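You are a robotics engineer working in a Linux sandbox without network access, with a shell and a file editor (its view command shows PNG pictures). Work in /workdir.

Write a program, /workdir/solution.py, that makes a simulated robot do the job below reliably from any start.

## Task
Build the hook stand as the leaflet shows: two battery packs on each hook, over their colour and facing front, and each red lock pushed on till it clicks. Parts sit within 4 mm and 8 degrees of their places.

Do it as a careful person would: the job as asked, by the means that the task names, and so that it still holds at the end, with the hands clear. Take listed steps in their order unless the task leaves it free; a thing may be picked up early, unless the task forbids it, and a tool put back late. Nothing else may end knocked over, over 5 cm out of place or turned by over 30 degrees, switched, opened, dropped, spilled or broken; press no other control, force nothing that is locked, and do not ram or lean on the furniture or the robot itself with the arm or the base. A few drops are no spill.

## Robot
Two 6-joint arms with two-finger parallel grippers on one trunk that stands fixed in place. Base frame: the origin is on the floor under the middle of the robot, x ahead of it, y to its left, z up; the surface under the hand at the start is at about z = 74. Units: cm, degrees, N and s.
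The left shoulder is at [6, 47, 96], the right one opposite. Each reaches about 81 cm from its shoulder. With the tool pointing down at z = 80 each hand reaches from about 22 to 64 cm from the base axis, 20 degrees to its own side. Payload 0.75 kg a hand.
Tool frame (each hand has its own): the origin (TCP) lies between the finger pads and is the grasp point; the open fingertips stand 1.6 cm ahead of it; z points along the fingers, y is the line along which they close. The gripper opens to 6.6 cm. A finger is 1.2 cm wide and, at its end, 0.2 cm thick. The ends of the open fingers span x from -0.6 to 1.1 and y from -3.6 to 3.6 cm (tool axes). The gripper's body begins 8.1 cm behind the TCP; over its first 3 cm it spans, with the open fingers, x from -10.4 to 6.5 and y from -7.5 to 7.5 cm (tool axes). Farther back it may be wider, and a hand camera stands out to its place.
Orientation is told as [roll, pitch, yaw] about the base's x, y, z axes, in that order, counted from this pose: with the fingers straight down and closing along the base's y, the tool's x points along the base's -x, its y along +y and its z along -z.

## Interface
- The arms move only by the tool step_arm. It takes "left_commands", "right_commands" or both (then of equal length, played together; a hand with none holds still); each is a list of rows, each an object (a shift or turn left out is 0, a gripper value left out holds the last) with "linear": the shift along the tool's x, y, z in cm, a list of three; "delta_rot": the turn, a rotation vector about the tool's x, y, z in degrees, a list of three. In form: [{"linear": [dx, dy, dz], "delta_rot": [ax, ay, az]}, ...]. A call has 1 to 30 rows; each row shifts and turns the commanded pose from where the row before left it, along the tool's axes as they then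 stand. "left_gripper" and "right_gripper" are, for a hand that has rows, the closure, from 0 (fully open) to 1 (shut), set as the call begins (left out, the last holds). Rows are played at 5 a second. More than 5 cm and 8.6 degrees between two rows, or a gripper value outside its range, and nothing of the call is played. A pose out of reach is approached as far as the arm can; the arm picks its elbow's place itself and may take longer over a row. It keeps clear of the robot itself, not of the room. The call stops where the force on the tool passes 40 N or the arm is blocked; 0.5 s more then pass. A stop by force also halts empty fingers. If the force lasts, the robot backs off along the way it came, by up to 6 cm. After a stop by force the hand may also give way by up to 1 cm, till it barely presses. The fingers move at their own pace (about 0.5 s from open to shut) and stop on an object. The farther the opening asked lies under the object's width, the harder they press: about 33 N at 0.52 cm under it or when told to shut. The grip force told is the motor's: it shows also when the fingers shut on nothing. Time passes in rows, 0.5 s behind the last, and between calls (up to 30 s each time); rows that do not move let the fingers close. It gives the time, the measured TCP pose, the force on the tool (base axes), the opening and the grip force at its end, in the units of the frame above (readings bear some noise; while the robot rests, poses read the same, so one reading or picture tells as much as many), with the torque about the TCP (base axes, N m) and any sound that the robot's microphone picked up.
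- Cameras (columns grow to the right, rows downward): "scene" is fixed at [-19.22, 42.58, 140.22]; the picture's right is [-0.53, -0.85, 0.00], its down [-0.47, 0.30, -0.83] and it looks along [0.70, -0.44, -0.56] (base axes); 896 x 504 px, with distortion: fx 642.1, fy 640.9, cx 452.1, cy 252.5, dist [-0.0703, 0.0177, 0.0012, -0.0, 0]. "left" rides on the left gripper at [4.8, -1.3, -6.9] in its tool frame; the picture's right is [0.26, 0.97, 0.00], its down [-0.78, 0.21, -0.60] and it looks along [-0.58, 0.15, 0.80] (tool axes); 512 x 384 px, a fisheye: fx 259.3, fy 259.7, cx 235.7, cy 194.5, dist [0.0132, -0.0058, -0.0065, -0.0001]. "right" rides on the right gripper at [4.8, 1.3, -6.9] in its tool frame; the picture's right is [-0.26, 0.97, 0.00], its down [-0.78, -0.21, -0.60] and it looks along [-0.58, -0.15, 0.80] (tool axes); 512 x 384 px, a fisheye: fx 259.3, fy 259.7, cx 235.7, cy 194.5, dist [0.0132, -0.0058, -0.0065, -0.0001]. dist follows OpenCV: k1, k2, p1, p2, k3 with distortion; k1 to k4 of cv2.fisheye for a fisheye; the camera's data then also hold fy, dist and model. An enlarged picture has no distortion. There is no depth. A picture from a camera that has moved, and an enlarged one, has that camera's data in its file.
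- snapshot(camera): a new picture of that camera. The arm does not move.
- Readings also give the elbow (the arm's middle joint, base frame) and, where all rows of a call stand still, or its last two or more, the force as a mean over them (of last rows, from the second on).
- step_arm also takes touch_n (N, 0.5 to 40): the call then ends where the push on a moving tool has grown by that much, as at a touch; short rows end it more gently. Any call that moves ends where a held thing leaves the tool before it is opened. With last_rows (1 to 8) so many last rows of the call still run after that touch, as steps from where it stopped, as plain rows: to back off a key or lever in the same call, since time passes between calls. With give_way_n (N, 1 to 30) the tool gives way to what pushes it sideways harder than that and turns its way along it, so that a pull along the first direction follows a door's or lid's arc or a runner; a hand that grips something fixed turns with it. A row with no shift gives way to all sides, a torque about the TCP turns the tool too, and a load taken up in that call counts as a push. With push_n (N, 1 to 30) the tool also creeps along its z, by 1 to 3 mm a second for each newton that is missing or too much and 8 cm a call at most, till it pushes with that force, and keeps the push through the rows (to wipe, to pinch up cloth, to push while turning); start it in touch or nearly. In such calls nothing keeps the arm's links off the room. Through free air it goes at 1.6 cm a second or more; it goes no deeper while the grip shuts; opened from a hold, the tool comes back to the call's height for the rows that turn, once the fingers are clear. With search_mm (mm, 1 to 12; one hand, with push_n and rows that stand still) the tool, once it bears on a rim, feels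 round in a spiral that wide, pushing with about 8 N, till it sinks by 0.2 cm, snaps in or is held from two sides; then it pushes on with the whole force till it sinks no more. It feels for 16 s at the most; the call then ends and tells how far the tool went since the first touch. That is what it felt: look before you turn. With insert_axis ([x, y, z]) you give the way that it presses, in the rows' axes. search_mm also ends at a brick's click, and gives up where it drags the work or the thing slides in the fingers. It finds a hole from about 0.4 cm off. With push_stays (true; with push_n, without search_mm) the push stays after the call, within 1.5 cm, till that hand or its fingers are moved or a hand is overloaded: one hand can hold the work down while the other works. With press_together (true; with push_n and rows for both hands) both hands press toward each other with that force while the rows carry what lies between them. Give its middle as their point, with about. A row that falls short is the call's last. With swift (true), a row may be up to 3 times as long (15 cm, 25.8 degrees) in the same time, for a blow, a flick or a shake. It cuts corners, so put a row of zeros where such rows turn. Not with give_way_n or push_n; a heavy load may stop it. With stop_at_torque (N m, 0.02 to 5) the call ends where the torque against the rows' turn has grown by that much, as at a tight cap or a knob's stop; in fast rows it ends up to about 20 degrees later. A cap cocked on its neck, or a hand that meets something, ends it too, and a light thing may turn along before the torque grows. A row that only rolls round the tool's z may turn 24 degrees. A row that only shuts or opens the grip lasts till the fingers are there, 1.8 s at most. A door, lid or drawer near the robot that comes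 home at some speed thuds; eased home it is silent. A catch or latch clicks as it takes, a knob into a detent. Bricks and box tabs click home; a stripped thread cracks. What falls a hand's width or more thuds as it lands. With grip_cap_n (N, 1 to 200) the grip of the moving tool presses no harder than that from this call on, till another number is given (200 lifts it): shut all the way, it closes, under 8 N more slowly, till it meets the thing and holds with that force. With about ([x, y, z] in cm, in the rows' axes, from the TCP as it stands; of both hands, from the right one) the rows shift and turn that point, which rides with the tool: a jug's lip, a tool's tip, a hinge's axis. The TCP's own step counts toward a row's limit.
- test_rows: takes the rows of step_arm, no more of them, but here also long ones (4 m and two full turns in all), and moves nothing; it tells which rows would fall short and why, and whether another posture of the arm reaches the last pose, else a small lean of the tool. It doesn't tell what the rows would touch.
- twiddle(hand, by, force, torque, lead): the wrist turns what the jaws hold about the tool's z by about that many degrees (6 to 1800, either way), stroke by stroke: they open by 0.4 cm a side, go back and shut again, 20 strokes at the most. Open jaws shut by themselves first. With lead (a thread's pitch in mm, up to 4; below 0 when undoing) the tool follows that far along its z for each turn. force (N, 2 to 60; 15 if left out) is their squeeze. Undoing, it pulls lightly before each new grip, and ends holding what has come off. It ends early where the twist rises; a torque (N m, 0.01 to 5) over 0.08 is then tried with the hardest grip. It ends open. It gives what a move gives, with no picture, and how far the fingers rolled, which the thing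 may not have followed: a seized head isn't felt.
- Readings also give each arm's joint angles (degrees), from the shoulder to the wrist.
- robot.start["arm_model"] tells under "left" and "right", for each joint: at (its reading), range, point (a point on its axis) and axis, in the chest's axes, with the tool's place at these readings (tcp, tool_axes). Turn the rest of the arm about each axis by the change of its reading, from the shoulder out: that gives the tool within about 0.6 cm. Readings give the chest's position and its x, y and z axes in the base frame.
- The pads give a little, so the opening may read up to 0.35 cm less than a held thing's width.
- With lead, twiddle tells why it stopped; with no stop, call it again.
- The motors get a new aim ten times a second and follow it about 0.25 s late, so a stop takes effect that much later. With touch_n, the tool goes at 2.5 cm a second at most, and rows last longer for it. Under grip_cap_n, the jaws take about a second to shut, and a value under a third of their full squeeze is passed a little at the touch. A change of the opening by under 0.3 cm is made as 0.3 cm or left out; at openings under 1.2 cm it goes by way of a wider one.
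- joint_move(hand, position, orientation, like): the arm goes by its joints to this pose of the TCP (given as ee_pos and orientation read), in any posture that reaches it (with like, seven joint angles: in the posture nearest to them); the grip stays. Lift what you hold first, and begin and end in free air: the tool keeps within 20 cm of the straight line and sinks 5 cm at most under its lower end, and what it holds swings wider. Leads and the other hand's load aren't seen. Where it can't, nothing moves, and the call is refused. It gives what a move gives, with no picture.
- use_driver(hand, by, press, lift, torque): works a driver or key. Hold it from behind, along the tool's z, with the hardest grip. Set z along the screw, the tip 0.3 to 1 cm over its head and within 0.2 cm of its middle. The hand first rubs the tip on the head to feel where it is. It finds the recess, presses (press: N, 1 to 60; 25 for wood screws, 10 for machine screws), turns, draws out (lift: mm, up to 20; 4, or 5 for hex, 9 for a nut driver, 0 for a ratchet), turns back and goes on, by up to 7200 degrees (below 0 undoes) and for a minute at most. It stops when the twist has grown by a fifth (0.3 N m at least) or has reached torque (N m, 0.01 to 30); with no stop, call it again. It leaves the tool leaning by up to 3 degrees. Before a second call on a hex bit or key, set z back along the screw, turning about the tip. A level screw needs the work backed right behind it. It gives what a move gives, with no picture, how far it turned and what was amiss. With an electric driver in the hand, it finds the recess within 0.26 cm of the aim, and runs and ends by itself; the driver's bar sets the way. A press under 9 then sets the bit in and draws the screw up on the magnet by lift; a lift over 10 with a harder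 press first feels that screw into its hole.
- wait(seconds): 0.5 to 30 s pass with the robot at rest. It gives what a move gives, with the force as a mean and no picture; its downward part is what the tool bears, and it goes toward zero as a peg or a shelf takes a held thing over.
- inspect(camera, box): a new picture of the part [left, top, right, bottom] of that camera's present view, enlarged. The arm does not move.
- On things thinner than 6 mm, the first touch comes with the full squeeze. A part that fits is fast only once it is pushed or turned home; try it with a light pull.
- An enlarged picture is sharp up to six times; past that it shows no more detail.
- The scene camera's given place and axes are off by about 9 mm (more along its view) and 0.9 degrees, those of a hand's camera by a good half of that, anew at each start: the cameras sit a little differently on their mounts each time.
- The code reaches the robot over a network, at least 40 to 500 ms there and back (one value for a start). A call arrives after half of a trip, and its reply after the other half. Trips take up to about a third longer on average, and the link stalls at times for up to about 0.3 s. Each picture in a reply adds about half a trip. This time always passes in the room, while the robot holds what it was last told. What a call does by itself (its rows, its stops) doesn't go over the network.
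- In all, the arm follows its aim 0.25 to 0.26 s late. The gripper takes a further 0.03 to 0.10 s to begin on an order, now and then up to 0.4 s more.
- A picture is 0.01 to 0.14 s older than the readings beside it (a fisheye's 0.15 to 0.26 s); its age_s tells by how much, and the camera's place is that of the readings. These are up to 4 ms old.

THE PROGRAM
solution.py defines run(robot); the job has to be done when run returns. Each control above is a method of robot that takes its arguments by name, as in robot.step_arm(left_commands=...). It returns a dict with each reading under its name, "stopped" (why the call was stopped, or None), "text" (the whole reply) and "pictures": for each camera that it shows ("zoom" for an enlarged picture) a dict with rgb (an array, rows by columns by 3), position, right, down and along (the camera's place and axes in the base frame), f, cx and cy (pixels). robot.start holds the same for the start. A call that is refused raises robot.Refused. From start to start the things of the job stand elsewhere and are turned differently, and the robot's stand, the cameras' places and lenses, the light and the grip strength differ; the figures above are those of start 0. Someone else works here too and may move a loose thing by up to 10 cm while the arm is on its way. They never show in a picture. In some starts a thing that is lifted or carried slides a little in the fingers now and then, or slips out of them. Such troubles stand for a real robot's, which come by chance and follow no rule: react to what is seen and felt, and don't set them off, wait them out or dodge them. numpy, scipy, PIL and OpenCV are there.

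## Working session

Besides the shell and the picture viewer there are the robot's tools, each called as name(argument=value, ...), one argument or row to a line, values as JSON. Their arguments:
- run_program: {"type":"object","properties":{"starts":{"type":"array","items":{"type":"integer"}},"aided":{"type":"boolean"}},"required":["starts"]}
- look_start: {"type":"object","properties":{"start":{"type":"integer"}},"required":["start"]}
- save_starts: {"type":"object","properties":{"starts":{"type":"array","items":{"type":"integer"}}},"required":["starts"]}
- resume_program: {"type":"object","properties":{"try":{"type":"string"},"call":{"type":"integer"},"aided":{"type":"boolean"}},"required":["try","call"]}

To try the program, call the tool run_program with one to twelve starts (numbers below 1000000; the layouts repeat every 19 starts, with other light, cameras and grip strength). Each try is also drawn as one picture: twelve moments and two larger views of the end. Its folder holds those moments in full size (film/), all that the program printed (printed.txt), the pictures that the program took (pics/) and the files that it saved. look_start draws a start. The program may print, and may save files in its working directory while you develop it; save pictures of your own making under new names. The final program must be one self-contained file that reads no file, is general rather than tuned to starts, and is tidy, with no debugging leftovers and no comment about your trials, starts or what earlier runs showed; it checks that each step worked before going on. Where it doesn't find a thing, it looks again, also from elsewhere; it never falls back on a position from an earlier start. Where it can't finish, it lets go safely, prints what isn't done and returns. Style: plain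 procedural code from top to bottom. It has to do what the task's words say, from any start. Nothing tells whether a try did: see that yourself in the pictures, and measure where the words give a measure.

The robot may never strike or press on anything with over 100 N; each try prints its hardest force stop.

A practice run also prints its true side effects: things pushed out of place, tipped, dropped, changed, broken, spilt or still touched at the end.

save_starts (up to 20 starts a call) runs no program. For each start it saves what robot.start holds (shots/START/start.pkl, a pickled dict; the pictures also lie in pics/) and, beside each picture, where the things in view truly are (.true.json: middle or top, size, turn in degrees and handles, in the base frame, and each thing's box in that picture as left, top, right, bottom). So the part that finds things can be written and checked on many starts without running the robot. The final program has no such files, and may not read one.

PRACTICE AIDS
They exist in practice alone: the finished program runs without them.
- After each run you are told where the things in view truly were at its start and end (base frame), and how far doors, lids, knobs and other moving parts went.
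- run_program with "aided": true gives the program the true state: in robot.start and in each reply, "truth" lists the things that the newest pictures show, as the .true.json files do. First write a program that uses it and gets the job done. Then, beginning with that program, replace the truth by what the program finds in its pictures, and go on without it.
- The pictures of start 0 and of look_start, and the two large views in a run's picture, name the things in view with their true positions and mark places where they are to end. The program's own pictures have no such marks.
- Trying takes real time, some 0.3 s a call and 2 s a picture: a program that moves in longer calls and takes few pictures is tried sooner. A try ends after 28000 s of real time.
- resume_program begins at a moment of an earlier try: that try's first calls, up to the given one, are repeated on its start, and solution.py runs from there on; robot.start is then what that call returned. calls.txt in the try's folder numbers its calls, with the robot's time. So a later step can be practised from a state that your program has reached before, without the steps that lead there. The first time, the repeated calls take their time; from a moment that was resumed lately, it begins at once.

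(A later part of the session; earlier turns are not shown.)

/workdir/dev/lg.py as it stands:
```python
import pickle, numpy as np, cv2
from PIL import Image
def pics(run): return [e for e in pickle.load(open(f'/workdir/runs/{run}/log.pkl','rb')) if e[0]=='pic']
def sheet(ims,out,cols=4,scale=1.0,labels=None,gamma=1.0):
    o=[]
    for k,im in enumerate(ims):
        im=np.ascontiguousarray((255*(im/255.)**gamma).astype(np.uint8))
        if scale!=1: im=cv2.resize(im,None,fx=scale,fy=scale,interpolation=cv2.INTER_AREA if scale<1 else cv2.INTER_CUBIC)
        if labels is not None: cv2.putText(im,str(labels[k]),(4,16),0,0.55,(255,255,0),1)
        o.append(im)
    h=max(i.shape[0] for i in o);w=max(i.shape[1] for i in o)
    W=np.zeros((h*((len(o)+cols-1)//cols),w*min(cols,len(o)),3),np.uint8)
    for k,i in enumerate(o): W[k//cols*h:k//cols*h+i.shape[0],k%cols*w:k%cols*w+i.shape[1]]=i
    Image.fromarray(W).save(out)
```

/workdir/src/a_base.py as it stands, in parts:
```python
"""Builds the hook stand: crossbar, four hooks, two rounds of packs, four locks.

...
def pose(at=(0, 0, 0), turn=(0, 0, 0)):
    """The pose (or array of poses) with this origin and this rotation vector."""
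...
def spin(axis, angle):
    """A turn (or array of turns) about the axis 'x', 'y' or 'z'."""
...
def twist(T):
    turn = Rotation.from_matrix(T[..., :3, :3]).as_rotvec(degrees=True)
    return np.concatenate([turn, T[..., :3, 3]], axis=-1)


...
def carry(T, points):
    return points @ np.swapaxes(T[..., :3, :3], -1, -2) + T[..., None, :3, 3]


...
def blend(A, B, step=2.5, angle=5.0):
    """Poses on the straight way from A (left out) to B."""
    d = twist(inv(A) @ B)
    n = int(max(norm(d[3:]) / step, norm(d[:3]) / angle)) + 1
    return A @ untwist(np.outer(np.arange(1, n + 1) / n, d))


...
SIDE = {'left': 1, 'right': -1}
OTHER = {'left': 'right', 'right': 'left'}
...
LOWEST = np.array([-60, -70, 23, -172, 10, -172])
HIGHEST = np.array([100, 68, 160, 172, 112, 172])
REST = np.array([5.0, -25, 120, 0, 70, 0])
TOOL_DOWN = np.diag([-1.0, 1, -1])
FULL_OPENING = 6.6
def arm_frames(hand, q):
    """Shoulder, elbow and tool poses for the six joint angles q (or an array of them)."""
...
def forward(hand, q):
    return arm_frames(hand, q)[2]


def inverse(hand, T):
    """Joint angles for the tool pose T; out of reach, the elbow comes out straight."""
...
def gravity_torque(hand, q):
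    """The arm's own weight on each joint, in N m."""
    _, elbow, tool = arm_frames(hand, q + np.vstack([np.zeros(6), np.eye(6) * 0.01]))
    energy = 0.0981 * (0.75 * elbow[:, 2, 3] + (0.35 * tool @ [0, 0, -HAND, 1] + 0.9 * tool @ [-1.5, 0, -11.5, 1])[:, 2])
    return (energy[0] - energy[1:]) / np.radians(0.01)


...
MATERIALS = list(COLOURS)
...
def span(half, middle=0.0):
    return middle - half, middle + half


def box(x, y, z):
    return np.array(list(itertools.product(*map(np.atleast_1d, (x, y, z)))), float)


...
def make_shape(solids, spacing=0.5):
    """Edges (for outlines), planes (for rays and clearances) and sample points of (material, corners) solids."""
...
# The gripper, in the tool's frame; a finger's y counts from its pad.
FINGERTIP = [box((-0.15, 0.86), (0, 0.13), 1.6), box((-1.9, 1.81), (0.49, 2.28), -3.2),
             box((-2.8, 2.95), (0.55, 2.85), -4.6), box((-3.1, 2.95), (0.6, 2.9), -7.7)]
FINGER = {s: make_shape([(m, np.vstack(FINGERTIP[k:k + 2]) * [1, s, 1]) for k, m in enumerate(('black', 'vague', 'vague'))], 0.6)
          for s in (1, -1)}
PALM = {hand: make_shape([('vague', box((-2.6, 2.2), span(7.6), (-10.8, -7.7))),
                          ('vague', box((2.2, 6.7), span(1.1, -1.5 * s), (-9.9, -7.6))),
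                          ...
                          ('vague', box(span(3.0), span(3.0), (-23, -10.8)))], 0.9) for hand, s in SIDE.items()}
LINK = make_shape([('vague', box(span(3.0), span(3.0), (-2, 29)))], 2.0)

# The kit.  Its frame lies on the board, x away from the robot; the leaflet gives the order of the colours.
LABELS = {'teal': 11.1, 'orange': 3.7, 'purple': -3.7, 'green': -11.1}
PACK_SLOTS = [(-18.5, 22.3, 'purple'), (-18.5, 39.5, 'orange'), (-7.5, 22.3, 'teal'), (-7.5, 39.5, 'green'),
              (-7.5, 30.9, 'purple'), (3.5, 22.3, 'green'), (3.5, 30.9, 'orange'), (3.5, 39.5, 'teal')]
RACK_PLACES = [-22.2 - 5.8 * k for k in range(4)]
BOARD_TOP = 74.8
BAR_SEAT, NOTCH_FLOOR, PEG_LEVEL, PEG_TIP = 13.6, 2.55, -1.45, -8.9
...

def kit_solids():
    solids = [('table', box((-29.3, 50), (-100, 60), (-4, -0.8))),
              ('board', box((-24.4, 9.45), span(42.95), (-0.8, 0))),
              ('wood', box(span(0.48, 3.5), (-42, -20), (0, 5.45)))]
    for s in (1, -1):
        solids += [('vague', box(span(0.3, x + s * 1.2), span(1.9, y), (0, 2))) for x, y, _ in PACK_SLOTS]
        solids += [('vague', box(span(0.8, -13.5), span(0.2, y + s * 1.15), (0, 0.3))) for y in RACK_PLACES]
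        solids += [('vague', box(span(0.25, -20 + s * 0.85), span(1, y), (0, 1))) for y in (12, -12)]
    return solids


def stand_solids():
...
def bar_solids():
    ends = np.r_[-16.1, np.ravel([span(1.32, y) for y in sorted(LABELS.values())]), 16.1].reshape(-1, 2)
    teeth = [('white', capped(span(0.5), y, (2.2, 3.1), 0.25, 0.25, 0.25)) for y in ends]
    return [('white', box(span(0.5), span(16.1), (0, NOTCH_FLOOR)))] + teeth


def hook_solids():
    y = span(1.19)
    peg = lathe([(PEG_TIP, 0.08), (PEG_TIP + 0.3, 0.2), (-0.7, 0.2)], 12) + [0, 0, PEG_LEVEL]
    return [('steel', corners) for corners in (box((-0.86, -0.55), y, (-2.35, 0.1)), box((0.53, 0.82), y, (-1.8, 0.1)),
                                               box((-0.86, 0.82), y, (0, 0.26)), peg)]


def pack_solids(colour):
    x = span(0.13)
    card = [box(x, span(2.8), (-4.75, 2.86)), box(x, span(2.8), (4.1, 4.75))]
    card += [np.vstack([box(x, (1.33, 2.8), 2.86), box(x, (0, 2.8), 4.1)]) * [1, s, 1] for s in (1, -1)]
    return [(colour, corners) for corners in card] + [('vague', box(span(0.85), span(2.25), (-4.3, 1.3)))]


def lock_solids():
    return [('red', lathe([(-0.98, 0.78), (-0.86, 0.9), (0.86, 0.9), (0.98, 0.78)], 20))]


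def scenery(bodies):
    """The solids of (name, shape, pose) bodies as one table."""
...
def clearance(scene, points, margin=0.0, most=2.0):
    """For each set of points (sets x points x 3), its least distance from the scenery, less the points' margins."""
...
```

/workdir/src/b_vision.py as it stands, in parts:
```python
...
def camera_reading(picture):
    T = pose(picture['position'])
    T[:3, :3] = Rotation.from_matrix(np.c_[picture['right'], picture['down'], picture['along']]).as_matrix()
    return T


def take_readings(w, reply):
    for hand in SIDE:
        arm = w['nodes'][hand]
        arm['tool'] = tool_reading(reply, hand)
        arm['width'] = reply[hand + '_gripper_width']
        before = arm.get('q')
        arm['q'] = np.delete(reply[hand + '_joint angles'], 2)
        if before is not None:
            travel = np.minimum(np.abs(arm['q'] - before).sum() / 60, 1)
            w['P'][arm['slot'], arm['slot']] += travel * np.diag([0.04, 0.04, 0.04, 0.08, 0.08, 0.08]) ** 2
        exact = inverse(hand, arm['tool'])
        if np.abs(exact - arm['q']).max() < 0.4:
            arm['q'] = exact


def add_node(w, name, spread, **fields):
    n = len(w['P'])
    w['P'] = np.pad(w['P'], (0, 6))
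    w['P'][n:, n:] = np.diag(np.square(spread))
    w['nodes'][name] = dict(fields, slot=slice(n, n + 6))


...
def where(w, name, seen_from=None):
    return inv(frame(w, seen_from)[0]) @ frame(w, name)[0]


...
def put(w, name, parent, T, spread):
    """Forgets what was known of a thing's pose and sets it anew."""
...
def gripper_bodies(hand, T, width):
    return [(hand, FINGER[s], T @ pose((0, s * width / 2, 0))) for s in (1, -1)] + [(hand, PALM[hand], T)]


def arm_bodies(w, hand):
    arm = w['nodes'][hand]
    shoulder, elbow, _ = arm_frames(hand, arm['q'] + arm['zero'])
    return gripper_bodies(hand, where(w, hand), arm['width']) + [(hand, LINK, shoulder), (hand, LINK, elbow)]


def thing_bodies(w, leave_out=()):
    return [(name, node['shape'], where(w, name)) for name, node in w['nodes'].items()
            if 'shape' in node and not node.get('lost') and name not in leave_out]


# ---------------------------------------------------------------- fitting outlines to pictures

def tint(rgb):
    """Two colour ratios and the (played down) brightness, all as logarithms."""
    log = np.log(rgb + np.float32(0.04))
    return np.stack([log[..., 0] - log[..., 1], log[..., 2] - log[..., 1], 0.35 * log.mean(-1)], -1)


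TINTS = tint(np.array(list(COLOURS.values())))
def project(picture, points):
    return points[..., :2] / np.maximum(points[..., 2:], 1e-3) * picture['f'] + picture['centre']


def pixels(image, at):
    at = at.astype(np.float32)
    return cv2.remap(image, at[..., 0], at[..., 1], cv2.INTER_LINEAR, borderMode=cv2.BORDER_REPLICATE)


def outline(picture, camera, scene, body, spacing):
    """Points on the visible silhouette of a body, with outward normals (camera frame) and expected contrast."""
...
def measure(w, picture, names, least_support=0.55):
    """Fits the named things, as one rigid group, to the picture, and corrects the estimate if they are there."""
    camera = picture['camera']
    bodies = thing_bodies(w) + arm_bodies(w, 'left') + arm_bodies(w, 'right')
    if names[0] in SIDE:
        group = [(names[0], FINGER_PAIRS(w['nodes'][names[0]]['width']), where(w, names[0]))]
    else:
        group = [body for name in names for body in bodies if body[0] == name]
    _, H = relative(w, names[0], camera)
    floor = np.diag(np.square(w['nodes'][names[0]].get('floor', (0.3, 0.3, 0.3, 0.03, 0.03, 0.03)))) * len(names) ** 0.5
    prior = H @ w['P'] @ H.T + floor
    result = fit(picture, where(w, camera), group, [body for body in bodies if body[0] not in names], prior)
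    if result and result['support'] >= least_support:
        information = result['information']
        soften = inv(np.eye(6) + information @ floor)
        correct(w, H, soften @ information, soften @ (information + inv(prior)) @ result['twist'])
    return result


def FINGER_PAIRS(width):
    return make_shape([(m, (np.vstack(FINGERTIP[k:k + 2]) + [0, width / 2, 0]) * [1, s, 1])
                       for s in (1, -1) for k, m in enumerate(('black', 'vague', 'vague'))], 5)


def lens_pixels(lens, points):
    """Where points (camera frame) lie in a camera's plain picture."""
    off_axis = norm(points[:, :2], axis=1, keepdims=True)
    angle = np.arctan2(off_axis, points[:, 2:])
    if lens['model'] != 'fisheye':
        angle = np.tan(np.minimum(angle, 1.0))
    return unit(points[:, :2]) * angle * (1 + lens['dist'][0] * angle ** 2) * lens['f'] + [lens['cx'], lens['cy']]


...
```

```bash
cd /workdir/src; python - <<'E'
s=open('b_vision.py').read()
s=s.replace('''        group = [(names[0], FINGER_PAIRS(w['nodes'][names[0]]['width']), where(w, names[0]))]''','''        group = [(names[0], finger_pair(w['nodes'][names[0]]['width']), where(w, names[0]))]''')
i=s.index('def FINGER_PAIRS'); j=s.index('def lens_pixels'); s=s[:i]+s[j:]
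s=s.replace('''    floor = np.diag(np.square(w['nodes'][names[0]].get('floor', (0.3, 0.3, 0.3, 0.03, 0.03, 0.03)))) * len(names) ** 0.5
''','''    radius = np.clip(np.ptp(group[0][1]['points'], axis=0).max() / 2, 1, 25)
    floor = np.diag(np.repeat([np.degrees(0.03 / radius), 0.03], 3) ** 2) * len(names) ** 0.5
''')
s=s.replace('''        information = result['information']
        soften = inv(np.eye(6) + information @ floor)
''','''        information = result['information']
        floor = floor + np.diag(np.repeat(0.06 * norm(result['twist'].reshape(2, 3), axis=1), 3) ** 2)
        soften = inv(np.eye(6) + information @ floor)
''')
open('b_vision.py','w').write(s)
s=open('a_base.py').read()
s=s.replace('''FINGERTIP = [box((-0.15, 0.86), (0, 0.13), 1.6), box((-1.9, 1.81), (0.49, 2.28), -3.2),
             box((-2.8, 2.95), (0.55, 2.85), -4.6), box((-3.1, 2.95), (0.6, 2.9), -7.7)]
FINGER = {s: make_shape([(m, np.vstack(FINGERTIP[k:k + 2]) * [1, s, 1]) for k, m in enumerate(('black', 'vague', 'vague'))], 0.6)
          for s in (1, -1)}
''','''FINGER_SECTIONS = [box((-0.15, 0.86), (0, 0.13), 1.6), box((-1.9, 1.81), (0.49, 2.28), -3.2),
                   box((-2.8, 2.95), (0.55, 2.85), -4.6), box((-3.1, 2.95), (0.6, 2.9), -7.7)]
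FINGER_SOLIDS = [(m, np.vstack(FINGER_SECTIONS[k:k + 2])) for k, m in enumerate(('black', 'vague', 'vague'))]
FINGER = {s: make_shape([(m, corners * [1, s, 1]) for m, corners in FINGER_SOLIDS], 0.6) for s in (1, -1)}
''')
s=s.replace('''def kit_solids():''','''def finger_pair(width):
    return make_shape([(m, (corners + [0, width / 2, 0]) * [1, s, 1]) for s in (1, -1) for m, corners in FINGER_SOLIDS], 5)


def kit_solids():''')
s=s.replace('''LINK = make_shape([('vague', box(span(3.0), span(3.0), (-2, 29)))], 2.0)
''','''LINK = make_shape([('vague', box(span(3.0), span(3.0), (-2, 29)))], 2.0)
TRUNK = make_shape([('vague', box((-15, 17.5), span(65), (75, 83.5)))]
                   + [('vague', box(span(8, 6), span(8, 47 * s), (83, 99))) for s in (1, -1)], 20)
''')
open('a_base.py','w').write(s)
E
cat > c_motion.py <<'E'


# ---------------------------------------------------------------- moving

SAG = np.array([0, 0.16, 0.15, 0.64, 0.28, 0])          # degrees that a joint gives per N m of weight
DEAD_BAND = np.array([0.3, 0.19, 0.19, 0.05, 0.03, 0.3])  # degrees that it trails by friction, plus 0.07 per N m


class Setback(Exception):
    """A step did not work; the caller looks at how things stand and goes on from there."""


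def joints(w, hand):
    return w['nodes'][hand]['q'] + w['nodes'][hand]['zero']


def held_by(w, hand):
    return next((name for name, node in w['nodes'].items() if node['parent'] == hand and 'shape' in node), None)


def reset_aim(w, hand):
    """Sets the motors' aim, which a stop leaves unknown, to where the arm is."""
    arm = w['nodes'][hand]
    q = arm['q'] - SAG * gravity_torque(hand, arm['q'])
    arm.update(aim=forward(hand, q), push=np.zeros(6), drift=np.zeros(6))
    angles = Rotation.from_matrix(arm['aim'][:3, :3] @ TOOL_DOWN).as_euler('xyz', degrees=True)
    try:
        take_readings(w, w['robot'].joint_move(hand=hand, position=arm['aim'][:3, 3].tolist(),
                                               orientation=angles.tolist(), like=np.insert(q, 2, 0).tolist()))
    except w['robot'].Refused:
        pass


def send_rows(w, hand, rows, **options):
    for k in range(0, len(rows), 30):
        reply = w['robot'].step_arm(**{hand + '_commands': rows[k:k + 30]}, **options)
        take_readings(w, reply)
        if reply['stopped']:
            reset_aim(w, hand)
            raise Setback('the %s arm stopped: %s' % (hand, reply['stopped']))
    return reply


def play(w, hand, path, still=3, free=True, extra=0.0, **options):
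    """Leads the arm through these true joint angles, aiming off for weight and friction."""
    arm = w['nodes'][hand]
    rows, at = [], arm['q']
    for q in path:
        wanted = q - arm['zero']
        weight = gravity_torque(hand, wanted)
        moves = np.abs(wanted - at) > 0.04
        arm['push'] = np.where(moves, np.sign(wanted - at), 0.5 * arm['push'])
        at = np.where(moves, wanted, at)
        aim = wanted - SAG * weight - arm['drift'] + arm['push'] * (DEAD_BAND + 0.07 * np.abs(weight)) + extra
        for T in blend(arm['aim'], forward(hand, aim), 4.8, 8.3):
            d = twist(inv(arm['aim']) @ T)
            rows.append({'linear': d[3:].tolist(), 'delta_rot': d[:3].tolist()})
            arm['aim'] = T
    reply = send_rows(w, hand, rows + [{}] * still, **options)
    if free:
        arm['drift'] = np.clip(arm['drift'] + 0.5 * (arm['q'] - at), -2, 2)
    return reply


def reachable(q, margin=0.0):
    return ((q > LOWEST + margin) & (q < HIGHEST - margin)).all(-1)


def go_straight(w, hand, T, step=2.0, **options):
    path = inverse(hand, blend(where(w, hand), T, step))
    if not reachable(path, -4).all() or np.abs(np.diff(np.vstack([joints(w, hand), path]), axis=0)).max() > 40:
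        raise Setback('the %s arm cannot go straight there' % hand)
    return play(w, hand, path, **options)


def settle(w, hand, T, within=0.09, tries=3, **options):
    """Goes straight to the tool pose T and corrects what is left; returns how far off the tool ends."""
    for _ in range(tries):
        go_straight(w, hand, T, **options)
        off = twist(inv(T) @ where(w, hand))
        if norm(off[3:]) < within and norm(off[:3]) < 5 * within:
            break
    return norm(off[3:])


def set_grip(w, hand, opening, force=200):
    closure = float(np.clip(1 - opening / FULL_OPENING, 0, 1))
    rows = [{}] * (3 if force == 200 else 7)
    return send_rows(w, hand, rows, **{hand + '_gripper': closure, 'grip_cap_n': force})


def hand_points(hand, width):
    """Sample points of a gripper in its tool frame, and the room that each should keep."""
    points = np.vstack([carry(T, shape['points']) for _, shape, T in gripper_bodies(hand, np.eye(4), width)])
    return points, np.interp(points[:, 2], (-8, -3, 1.6), (0.6, 0.3, 0))


def arm_room(hand, q, points, margin, scene):
    """The clearance of the hand (given by its points) and the forearm in each of the postures q."""
    _, elbow, tool = arm_frames(hand, q)
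    return np.minimum(clearance(scene, carry(tool, points), margin), clearance(scene, carry(elbow, LINK['points']), 0.8))


def obstacles(w, hand, leave_out=()):
    return scenery(thing_bodies(w, leave_out) + arm_bodies(w, OTHER[hand]) + [('trunk', TRUNK, np.eye(4))])


def joint_line(hand, a, b):
    """Postures from a (left out) to b, spaced for one row each."""
    tools = forward(hand, np.linspace(a, b, 9))
    d = twist(inv(tools[:-1]) @ tools[1:])
    n = int(8 * max(norm(d[:, 3:], axis=1).max() / 3.5, norm(d[:, :3], axis=1).max() / 7)) + 1
    return np.linspace(a, b, n + 1)[1:]


def find_way(w, hand, goal):
    """Postures that lead the arm, and what it holds, to the goal posture without touching anything."""
    load = held_by(w, hand)
    points, margin = hand_points(hand, w['nodes'][hand]['width'])
    if load:
        cargo = carry(w['nodes'][load]['T'], w['nodes'][load]['shape']['points'])
        points, margin = np.vstack([points, cargo]), np.r_[margin, np.zeros(len(cargo))]
    scene = obstacles(w, hand, [load])
    ends = np.array([joints(w, hand), goal])
    end_room, end_places = arm_room(hand, ends, points, margin, scene), forward(hand, ends)[:, :3, 3]

    def is_clear(a, b):
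        q = np.linspace(a, b, 2 * len(joint_line(hand, a, b)) + 1)
        away = norm(forward(hand, q)[:, None, :3, 3] - end_places, axis=2)
        needed = np.minimum((np.minimum(end_room, 1.0) - 0.25 + 0.15 * away).min(1), 1.3)
        return all((arm_room(hand, q[k::4], points, margin, scene) >= needed[k::4]).all() for k in range(min(4, len(q))))

    if is_clear(*ends):
        return joint_line(hand, *ends)
    random = np.random.default_rng(0)
    trees = [[[ends[0]]], [[ends[1]]]]
    for trial in range(300):
        side, size = trial % 2, min(4 + trial * 0.6, 35)
        branch = trees[side][random.integers(len(trees[side])) if trial > 60 else 0]
        jump = random.normal(size=6) * [0.5, 0.5, 0.7, 1, 0.7, 1] - [0, 0.8, 0, 0, 0, 0]
        q = np.clip(branch[-1] + size * jump + random.uniform(0, 0.4) * (ends[1 - side] - branch[-1]), LOWEST, HIGHEST)
        if is_clear(branch[-1], q):
            trees[side].append(branch + [q])
            for other in [trees[1 - side][0]] + trees[1 - side][1:][-3:]:
                if is_clear(q, other[-1]):
                    stops = (branch + [q] + other[::-1])[::1 - 2 * side]
                    return np.vstack([np.vstack([joint_line(hand, a, b), b]) for a, b in zip(stops, stops[1:])])
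    raise Setback('the %s arm finds no free way' % hand)


def travel(w, hand, goal, **options):
    """Moves the arm to a posture or tool pose through free air."""
    q = inverse(hand, goal) if goal.ndim == 2 else goal
    if not reachable(q, -4):
        raise Setback('the %s arm cannot reach there' % hand)
    play(w, hand, find_way(w, hand, q), still=4, **options)


def rest(w, hand):
    if np.abs(joints(w, hand) - REST).max() > 8:
        travel(w, hand, REST)


# ---------------------------------------------------------------- choosing grasps

DOWN = pose(turn=(0, 180, 0))
BACK_OFF = 4.5


def pinches(points, turns, depth, width, cost):
    """Grasps (tool poses in the part's frame) that pinch each point, in each turn, so deep behind the fingertips."""
    turns = np.reshape(turns, (-1, 4, 4))
    return [{'tool': pose(point) @ turn @ roll @ pose((0.08 * depth - 0.35, 0, depth - 1.6)), 'point': np.array(point, float),
             'width': width, 'cost': cost(point)}
            for point in points for turn in turns for roll in spin('z', (0, 180))]


def grasps_for(kind):
    """Ways to hold a part; the cost says how much less fit a way is for putting the part in its place."""
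    around = np.arange(0, 360, 15)
    sideways = spin('x', np.arange(-75, 76, 15)) @ spin('z', 90) @ DOWN
    if kind == 'bar':
        level = spin('z', around) @ spin('x', 90) @ spin('y', -90) @ DOWN
        return (pinches([(0, y, 1.35) for y in (0, 7.4, -7.4)], sideways, 0.3, 1.0, lambda p: 0.2 * abs(p[1]))
                + pinches([(0, y, 1.55) for y in (0, 7.4, -7.4)], level, 0.35, 3.1, lambda p: 0.2 * abs(p[1])))
    if kind == 'pack':
        return (pinches([(0, 0, z) for z in (3.4, 1.7, 0, -1.7, -3.4)], spin('y', around) @ DOWN, 0.8, 5.6, lambda p: 0.15 * (3.4 - p[2]))
                + pinches([(0, y, 2.8) for y in (1.8, -1.8)], sideways, 0.3, 0.26, lambda p: 2))
    round_about = spin('x', np.arange(0, 360, 22.5))[:, None] @ spin('y', np.arange(-72, 73, 12)) @ DOWN
    if kind == 'hook':
        return pinches([(x, 0, PEG_LEVEL) for x in (-2.6, -4.2, -5.8, -7.4)], round_about, 0.7, 0.4, lambda p: 0.6 * (-2.6 - p[0]))
    return pinches([(-0.1, 0, 0)], round_about, 0.4, 1.8, lambda p: 0)


def opening_for(grasp):
    return min(grasp['width'] + 1.7, FULL_OPENING)


def backed_off(tool, distances=BACK_OFF):
    return tool @ pose(np.multiply.outer(distances, (0, 0, -1)))


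def make_kind(solids, kind, symmetries):
    shape = make_shape(solids)
    scene, grasps = scenery([(kind, shape, np.eye(4))]), []
    clouds = {}
    for grasp in grasps_for(kind):
        if grasp['width'] not in clouds:
            clouds[grasp['width']] = hand_points('left', opening_for(grasp))[0]
        if clearance(scene, carry(backed_off(grasp['tool'], np.array([0, 2.0])), clouds[grasp['width']]), most=0.5).min() > 0.35:
            grasps.append(grasp)
    return {'name': kind, 'grasps': grasps, 'symmetries': symmetries}


def strain(q):
    """How awkward a posture is; infinite beyond the joints' limits."""
    beyond = np.maximum([-30, -40, 48, -140, 32, -140] - q, q - [80, 55, 140, 140, 92, 140]).clip(0) / [30, 30, 20, 30, 18, 30]
    return np.where(reachable(q, 1.0), (beyond ** 2).sum(-1), np.inf)


def postures(hand, tools, way):
    """For tool poses in the part's frame: the postures along the part's way, and backing off from its end."""
    tools = tools[..., None, :, :]
    return inverse(hand, np.concatenate([way @ tools, backed_off(way[-1] @ tools, np.array([2, BACK_OFF]))], -3))


def reach_cost(hand, tools, way):
    q = postures(hand, tools, way)
    camera_up = (way[-1] @ tools)[..., 2, :3] @ [-0.58, 0, 0.8]
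    return np.where(np.ptp(q, axis=-2).max(-1) < 50, strain(q).max(-1), np.inf) + 1.5 * (camera_up + 1)


def room_cost(hand, grasp, way, scene):
    """Grows as the open hand's clearance along the way shrinks; infinite if it would touch something."""
    q = postures(hand, grasp['tool'], way)
    points, margin = hand_points(hand, opening_for(grasp))
    if carry(forward(hand, q[len(way) - 1]), points)[:, 2].min() < BOARD_TOP - 1.5:
        return np.inf
    room = arm_room(hand, q, points, margin, scene).min()
    return np.inf if room < 0.03 else max(0.7 - room, 0) * 3


def turned(grasp, symmetry):
    return dict(grasp, tool=symmetry @ grasp['tool'], point=symmetry[:3, :3] @ grasp['point'] + symmetry[:3, 3])


def workable(hand, grasps, way, scene, most, extra=0.0):
    """Up to so many (cost, grasp) pairs with which the hand can take the part along the way, cheapest first."""
    costs = reach_cost(hand, np.array([grasp['tool'] for grasp in grasps]), way) + extra
    found = []
    for k in np.argsort(costs)[:np.isfinite(costs).sum()]:
        cost = costs[k] + room_cost(hand, grasps[k], way, scene)
        if np.isfinite(cost):
            found.append((cost, grasps[k]))
            if len(found) == most:
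                break
    return sorted(found, key=lambda pair: pair[0])
E
cat > d_job.py <<'E'


# ---------------------------------------------------------------- finding the kit

def likeness(picture, material):
    """For each pixel, from 0 to 1: how much it looks like this strong colour."""
    colour, wanted = tint(picture['image'])[..., :2], TINTS[MATERIALS.index(material), :2]
    along = colour @ wanted / (wanted @ wanted)
    across = colour @ (wanted[::-1] * [1, -1]) / (wanted @ wanted) / np.maximum(along, 0.5)
    return (np.clip((along - 0.45) / 0.25, 0, 1) * np.exp(-(across / 0.35) ** 2)).astype(np.float32)


def find_kit(w, picture):
    """Slides the kit's pattern of coloured things over the table till it matches the picture."""
    marks = [(colour, (-11.2, y, 0.6)) for colour, y in LABELS.items()] + [('red', (-13.5, y, 0.9)) for y in RACK_PLACES]
    marks += [(colour, (x, y, 7)) for x, y, colour in PACK_SLOTS]
    grid = box(np.arange(35, 80), np.arange(-25, 26), np.arange(-15, 16, 5))
    places = pose(grid * [1, 1, 0] + [0, 0, BOARD_TOP], grid * [0, 0, 1])
    camera = where(w, picture['camera'])
    blur = picture['f'] * (0.015 if picture['camera'] == 'scene camera' else 0.05)
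    at = project(picture, carry(inv(camera) @ places, np.array([point for _, point in marks])))
    seen = ((at > 0) & (at < picture['image'].shape[1::-1])).all(2)
    score = 0
    for colour in {colour for colour, _ in marks}:
        near = np.sqrt(cv2.GaussianBlur(likeness(picture, colour), (0, 0), blur)).clip(0, 0.5) * 2
        score = score + (pixels(near, at) * seen)[:, [c == colour for c, _ in marks]].sum(1)
    put(w, 'kit', None, places[score.argmax()], (0.05, 0.05, 2.5, 1.5, 1.5, 0.1))
    return score.max()


def start_world(robot):
    w = {'robot': robot, 'nodes': {}, 'P': np.zeros((0, 0))}
    for hand in SIDE:
        add_node(w, hand, (0.7, 0.7, 0.7, 2.2, 2.2, 2.2), parent=None, zero=np.zeros(6))
    take_readings(w, robot.start)
    for eye, lens in robot.start['pictures'].items():
        parent = eye if eye in SIDE else None
        mount = inv(w['nodes'][eye]['tool'] if parent else np.eye(4)) @ camera_reading(lens)
        spread = (0.4, 0.4, 0.4, 0.35, 0.35, 0.7) if parent else (0.7, 0.7, 0.7, 0.6, 0.6, 1.3)
        add_node(w, eye + ' camera', spread, parent=parent, T=mount, mount=mount, lens=lens)
    add_node(w, 'kit', np.zeros(6), parent=None, T=pose((55, 0, BOARD_TOP)), shape=make_shape(kit_solids(), 5))
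    add_node(w, 'stand', (0.03, 0.03, 0.5, 0.2, 0.2, 0.02), parent='kit', T=pose((-0.53, 0, 0)), shape=make_shape(stand_solids(), 5))

    def add_part(name, kind, solids, at, spread):
        add_node(w, name, spread, parent='kit', T=pose(at), shape=make_shape(solids), kind=kind)

    bar = make_kind(bar_solids(), 'bar', spin('z', (0, 180)))
    hook = make_kind(hook_solids(), 'hook', spin('z', (0,)))
    pack = make_kind(pack_solids('teal'), 'pack', spin('z', (0,)))
    lock = make_kind(lock_solids(), 'lock', spin('x', np.arange(0, 360, 22.5)))
    add_part('crossbar', bar, bar_solids(), (-20, 0, 0), (0.1, 1, 0.5, 0.15, 0.4, 0.03))
    for k, y in enumerate(RACK_PLACES):
        add_part('hook %d' % (k + 1), hook, hook_solids(), (3.5, y, 5.53), (0.5, 1.5, 1.5, 0.08, 0.3, 0.08))
        add_part('lock %d' % (k + 1), lock, lock_solids(), (-13.5, y, 0.9), (0.1, 0.5, 3, 0.25, 0.15, 0.03))
    for x, y, colour in PACK_SLOTS:
        name = '%s pack %d' % (colour, 1 + ('%s pack 1' % colour in w['nodes']))
        add_part(name, pack, pack_solids(colour), (x, y, 4.75), (0.3, 1.5, 1.5, 0.1, 0.4, 0.04))
    return w


def looking_at(w, hand, target, distance, heading, tilt, roll):
    """The tool pose that has the target on the free side of the hand camera's picture."""
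    turn = spin('z', heading) @ spin('y', -tilt) @ DOWN @ spin('z', roll)
    return pose(target) @ turn @ pose((-3.5, 0, -distance))


def survey(w):
    """Finds the kit, then learns the errors of both arms and of all cameras from a few views of it."""
    for hand in SIDE:
        reset_aim(w, hand)
    picture = take_picture(w, 'scene')
    find_kit(w, picture)
    observe(w, picture)
    for hand in SIDE:
        rest(w, hand)
    for hand, s in SIDE.items():
        kit = where(w, 'kit')
        views = ((-10, 10, 30, 10, 25, 0, 6.6), (-8, 4, 28, 35, 45, -70, 1.5), (-10, 22, 26, -10, 30, 70, 4), (-12, 12, 24, 30, 10, 0, 6.6))
        for x, y, distance, heading, tilt, roll, opening in views:
            tool = looking_at(w, hand, carry(kit, np.array([[x, s * y, 0]]))[0], distance, -s * heading, tilt, s * roll)
            travel(w, hand, tool, **{hand + '_gripper': 1 - opening / FULL_OPENING})
            picture = take_picture(w, hand)
            measure(w, picture, [hand])
            observe(w, picture)
        rest(w, hand)
E
cat > dbg.py <<'E'


# ================================================================ practice harness
import pickle, time, os, sys
np.set_printoptions(precision=2, suppress=True, linewidth=200)
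DBG = {'calls': 0, 'pic': 0, 'log': [], 't0': time.time(), 'wait': 0.0, 'truth': None, 'clock': 0}


class Spy:
    def __init__(s, robot):
        s.robot = robot; s.start = robot.start; s.Refused = robot.Refused

    def __getattr__(s, name):
        def call(**kw):
            t = time.time()
            try:
                r = getattr(s.robot, name)(**kw)
            finally:
                DBG['calls'] += 1; DBG['wait'] += time.time() - t
            if r.get('truth'): DBG['truth'] = r['truth']
            DBG['clock'] = r.get('clock', DBG['clock']); DBG['last'] = r
            keys = [k for k in r if 'sound' in k]
            if keys or r.get('stopped'): print('   [call %d]' % DBG['calls'], r.get('stopped'), {k: r[k] for k in keys})
            return r
        return call


def stamp(): return '[c%d p%d %.0fs cpu%.0f]' % (DBG['calls'], DBG['pic'], time.time() - DBG['t0'], time.time() - DBG['t0'] - DBG['wait'])


def bare(w):
    nodes = {n: {k: (v['name'] if k == 'kind' else v) for k, v in node.items() if k not in ('shape', 'lens')} for n, node in w['nodes'].items()}
    return pickle.loads(pickle.dumps(dict({k: v for k, v in w.items() if k != 'robot'}, nodes=nodes)))


def restore(w, saved):
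    for k, v in saved.items():
        if k != 'nodes': w[k] = v
    for n, node in saved['nodes'].items():
        w['nodes'][n].pop('lost', None); w['nodes'][n].update({k: v for k, v in node.items() if k != 'kind'})


def checkpoint(w, tag):
    pickle.dump((DBG['calls'], DBG['pic'], bare(w)), open('ck_%04d.pkl' % DBG['calls'], 'wb')); print('==', tag, stamp())


_take_picture, _measure = take_picture, measure


def take_picture(w, eye, points=None):
    picture = _take_picture(w, eye, points); DBG['pic'] += 1; picture['n'] = DBG['pic']
    zoom = DBG['last']['pictures']['zoom']
    small = {k: v for k, v in picture.items() if k != 'image'}; small['jpg'] = cv2.imencode('.jpg', zoom['rgb'], [1, 95, cv2.IMWRITE_JPEG_SAMPLING_FACTOR, cv2.IMWRITE_JPEG_SAMPLING_FACTOR_444])[1]
    state = bare(w); state['P'] = state['P'].astype(np.float64)
    os.makedirs('st', exist_ok=True); pickle.dump((small, state, DBG['calls'], DBG['truth']), open('st/%03d.pkl' % DBG['pic'], 'wb'))
    return picture


def measure(w, picture, names, *a, **k):
    r = _measure(w, picture, names, *a, **k)
    if r: DBG['log'].append('%s%s %d %.2f (%.1f,%.2f)' % (names[0].replace(' pack ', '').replace(' ', ''), '+' * (len(names) > 1), r['points'], r['support'], norm(r['twist'][:3]), norm(r['twist'][3:])))
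    return r


_observe = observe


def observe(w, picture, *a, **k):
    s = _observe(w, picture, *a, **k)
    open('fits.txt', 'a').write('p%s %s: %s\n' % (picture.get('n'), picture['camera'][:-7], '; '.join(DBG['log']))); DBG['log'].clear()
    return s
E
cat > view.py <<'E'
"""view.py run pic... : overlays of the model (before the fit: cyan, after: magenta)"""
import sys; sys.path.insert(0,'/workdir/dev')
from lg import sheet
for f in ('a_base','b_vision','c_motion','d_job','dbg'): exec(open('/workdir/src/%s.py'%f).read())
observe,measure,take_picture=_observe,measure,_take_picture
class Fake:
    start=pickle.load(open('/workdir/shots/0/start.pkl','rb'))
_W=[]
def load(run,n):
    if not _W: _W.append(start_world(Fake))
    w=_W[0]; pic,state,calls,truth=pickle.load(open('/workdir/runs/%s/st/%03d.pkl'%(run,n),'rb')); restore(w,state)
    pic['rgb']=cv2.imdecode(pic['jpg'],1); pic['image']=cv2.GaussianBlur(pic['rgb'].astype(np.float32)/255,(0,0),.8); pic['truth']=truth; pic['calls']=calls
    return w,pic
def overlay(w,pic,im,col,z=1):
    B=thing_bodies(w)+arm_bodies(w,'left')+arm_bodies(w,'right'); sc=scenery(B); cam=where(w,pic['camera'])
    for b in thing_bodies(w):
        o=outline(pic,cam,sc,b,7/z)
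        if o:
            for p in np.round((project(pic,o[0])+.5)*z-.5).astype(int): cv2.circle(im,tuple(map(int,p)),1,col,-1)
def picture_of(run,n,mode='fit',z=1):
    w,pic=load(run,n); im=np.ascontiguousarray(cv2.resize((255*(pic['rgb']/255.)**.65).astype(np.uint8),None,fx=z,fy=z,interpolation=cv2.INTER_CUBIC))
    if mode in('both','pre'): overlay(w,pic,im,(0,255,255),z)
    if mode in('both','fit'): observe(w,pic); print(n,'; '.join(DBG['log'])); DBG['log'].clear(); overlay(w,pic,im,(255,0,255),z)
    return im
if __name__=='__main__':
    run,mode,scale,cols=sys.argv[1],sys.argv[2],float(sys.argv[3]),int(sys.argv[4]); N=list(map(int,sys.argv[5:]))
    sheet([picture_of(run,n,mode,max(scale,1)) for n in N],'/tmp/a.png',cols,min(scale,1),labels=N)
E
cat > mk.sh <<'E'
#!/bin/bash
# mk.sh [extra files]: practice build
cd /workdir/src; cat a_base.py b_vision.py c_motion.py d_job.py "$@" > ../solution.py; python -m py_compile ../solution.py
E
chmod +x mk.sh; cat > x_a.py <<'E'


def run(robot):
    w = start_world(Spy(robot)); print(stamp())
    survey(w); checkpoint(w, 'survey')
    print('kit', twist(where(w, 'kit')), 'stand', twist(w['nodes']['stand']['T']))
    for h in SIDE:
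        n = w['nodes'][h]; c = w['nodes'][h + ' camera']; sd = np.sqrt(np.diag(w['P']))
        print(h, n['zero'], sd[n['slot']], 'cam', twist(inv(c['mount']) @ c['T']), sd[c['slot']], 'drift', n['drift'])
E
cd /workdir; cat > /tmp/t.py <<'E'
exec(open('/workdir/src/view.py').read().split('if __name__')[0])
t=time.time(); w=start_world(Fake); print('start',time.time()-t,{n:len(v['kind']['grasps']) for n,v in w['nodes'].items() if 'kind' in v and n[-1] in 'r1'})
XY=[(35.8,-5),(35.8,10),(40.8,0),(40.8,-5),(35.8,0),(40.8,5),(35.8,0),(35.8,5),(40.8,-10),(30.8,0),(40.8,10),(30.8,-5),(30.8,-5),(40.8,-5),(30.8,-10),(30.8,5),(40.8,0),(30.8,0),(45.8,5)]
base=bare(w)
for s in range(19):
    st=pickle.load(open(f'shots/{s}/start.pkl','rb')); restore(w,pickle.loads(pickle.dumps(base))); L=st['pictures']['scene']
    for h in SIDE: w['nodes'][h].pop('q')
    take_readings(w,st); w['nodes']['scene camera'].update(T=camera_reading(L))
    K=np.array([[L['f'],0,L['cx']],[0,L['fy'],L['cy']],[0,0,1]]); K2=K.copy(); K2[1,1]=L['f']
    im=cv2.undistort(L['rgb'],K,L['dist'],None,K2); pic=dict(camera='scene camera',f=L['f'],centre=np.array([L['cx'],L['cy']]),image=cv2.GaussianBlur(im.astype(np.float32)/255,(0,0),.8),spacing=7)
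    t=time.time(); sc=find_kit(w,pic); a=twist(where(w,'kit'))[2:5]-[0,XY[s][0]+20,XY[s][1]]; t1=time.time()-t; S=observe(w,pic); b=twist(where(w,'kit'))[2:]-[0,XY[s][0]+20,XY[s][1],74.8]
    print(s,round(float(sc),1),a,b,'%.1f %.1f'%(t1,time.time()-t-t1),DBG['log'][0],{k:round(float(v),2) for k,v in S.items() if v<.6 or k=='crossbar'}); DBG['log'].clear()
    if s in (14,18):
      for hand,sd in SIDE.items():
        for x, y, distance, heading, tilt, roll, opening in ((-10, 10, 30, 10, 25, 0, 6.6), (-8, 4, 28, 35, 45, -70, 1.5), (-10, 22, 26, -10, 30, 70, 4), (-12, 12, 24, 30, 10, 0, 6.6)):
            T=looking_at(w,hand,carry(where(w,'kit'), np.array([[x, sd * y, 0]]))[0], distance, -sd * heading, tilt, sd * roll); print('   ',T[:3,3],inverse(hand,T))
E
python /tmp/t.py
```

```text
start 0.7353224754333496 {'crossbar': 134, 'hook 1': 1259, 'lock 1': 416, 'purple pack 1': 283, 'orange pack 1': 283, 'teal pack 1': 283, 'green pack 1': 283}
0 12.1 [ 0.   2.2 -1. ] [-0.57  1.   -0.22 -0.01] 0.1 0.3 stand+ 580 0.92 (0.8,1.46) {'crossbar': 0.95}
1 5.2 [ 0.  -0.8 -1. ] [-0.32 -0.89 -0.96 -0.  ] 0.1 0.3 stand+ 446 0.91 (0.5,0.84) {'crossbar': 0.56}
2 6.7 [ 0.  -0.8 -1. ] [ 0.34  0.12 -0.38 -0.01] 0.1 0.2 stand+ 455 0.93 (1.1,1.92) {'crossbar': 0.91}
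3 5.6 [ 0.   1.2 -2. ] [-0.28  1.22 -0.68  0.01] 0.1 0.2 stand+ 490 0.82 (1.1,0.63) {'crossbar': 0.26}
4 4.8 [ 0.  -1.8 -2. ] [-0.23  0.13 -1.03 -0.01] 0.1 0.3 stand+ 347 0.86 (1.0,3.54) {'crossbar': 0.11}
5 7.9 [ 0.  -0.8 -2. ] [-0.45 -0.81 -1.08  0.  ] 0.1 0.3 stand+ 462 0.90 (0.7,0.74) {'crossbar': 0.7}
6 3.7 [0.  2.2 0. ] [-0.26  2.46 -0.87 -0.01] 0.1 0.2 stand+ 341 0.85 (0.7,0.77) {'crossbar': 0.15}
7 10.3 [0.  3.2 0. ] [-0.45  2.87 -0.07  0.03] 0.1 0.3 stand+ 517 0.82 (0.8,2.91) {'crossbar': 0.38, 'orange pack 2': 0.25}
8 4.2 [0.  1.2 1. ] [0.5  0.41 0.1  0.  ] 0.1 0.2 stand+ 297 0.84 (0.8,2.13) {'crossbar': 0.2}
9 4.7 [ 0.   0.2 -1. ] [ 0.59 -0.21 -0.31  0.  ] 0.1 0.2 stand+ 381 0.86 (0.9,0.98) {'crossbar': 0.15}
10 6.3 [ 0.  -0.8 -1. ] [-0.31 -0.13  0.5   0.  ] 0.1 0.2 stand+ 463 0.87 (0.8,1.90) {'crossbar': 0.14}
11 8.0 [0.  1.2 0. ] [ 0.12  0.75 -0.07 -0.01] 0.1 0.3 stand+ 430 0.92 (0.1,0.93) {'crossbar': 0.9}
12 3.8 [ 0.  -2.8 -3. ] [ 0.17 -1.41 -1.94 -0.01] 0.1 0.3 stand+ 360 0.91 (0.9,3.61) {'crossbar': 0.86}
13 5.7 [ 0.  -0.8 -2. ] [ 0.01 -0.13 -1.58 -0.01] 0.1 0.2 stand+ 396 0.88 (0.3,2.33) {'crossbar': 0.08}
14 8.4 [0.  0.2 1. ] [ 0.72  0.15  1.07 -0.01] 0.1 0.3 stand+ 363 0.95 (0.7,1.02) {'crossbar': 0.95}
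    [ 31.47   2.59 103.46] [ 68.23  20.83  69.83 -21.68  76.53  60.94]
    [29.27  8.53 95.44] [ 68.94   2.46 120.09 -54.62  28.96 146.39]
    [29.47  7.63 97.91] [ 71.66  16.72  88.35 -31.18  72.83  20.52]
    [38.18  3.28 99.03] [55.21 32.47 56.37 -4.28 82.12 25.46]
    [ 31.72 -20.71 103.46] [ 54.97  -9.87 109.46 -19.49  63.52  51.13]
    [ 29.37 -26.6   95.44] [ 46.21 -27.28 149.12 -30.35  15.79 107.37]
    [ 30.02 -25.74  97.91] [ 58.34 -12.65 124.9  -32.42  60.08  12.94]
    [ 38.48 -21.44  99.03] [38.95  5.16 97.59 -1.68 67.37  9.46]
15 4.9 [0.  0.2 1. ] [ 0.95 -0.03  0.91  0.  ] 0.1 0.3 stand+ 441 0.91 (1.0,0.67) {'crossbar': 0.89}
16 7.5 [ 0.   0.2 -2. ] [ 0.08  0.19 -1.04  0.  ] 0.1 0.3 stand+ 508 0.93 (0.7,0.55) {'crossbar': 0.84}
17 6.1 [0.  0.2 0. ] [ 0.6   0.33  0.09 -0.  ] 0.1 0.3 stand+ 443 0.93 (0.7,0.94) {'crossbar': 0.9}
18 5.5 [ 0.  -1.8  0. ] [ 0.49 -0.95  0.46 -0.  ] 0.1 0.2 stand+ 410 0.85 (0.8,1.01) {'crossbar': 0.17}
    [ 45.4   17.03 103.47] [ 42.52  12.43  82.22 -14.56  64.62  36.38]
    [43.18 22.96 95.45] [ 31.9   -1.55 125.07  10.84  11.72  57.18]
    [43.45 22.06 97.92] [ 44.01   7.84 100.99 -29.17  56.11  -2.7 ]
    [52.13 17.72 99.04] [32.57 32.58 56.17 -0.45 81.27  2.6 ]
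    [ 45.58  -6.28 103.47] [ 51.47  30.36  54.45 -16.73  76.5   42.71]
    [ 43.25 -12.17  95.45] [ 46.15   9.92 109.95 -27.06  17.49 103.91]
    [ 43.83 -11.31  97.92] [ 53.21  23.29  78.19 -29.04  66.84   2.07]
    [52.33 -7.   99.04] [ 41.45  57.29  11.25  -2.02 101.65  10.87]
```

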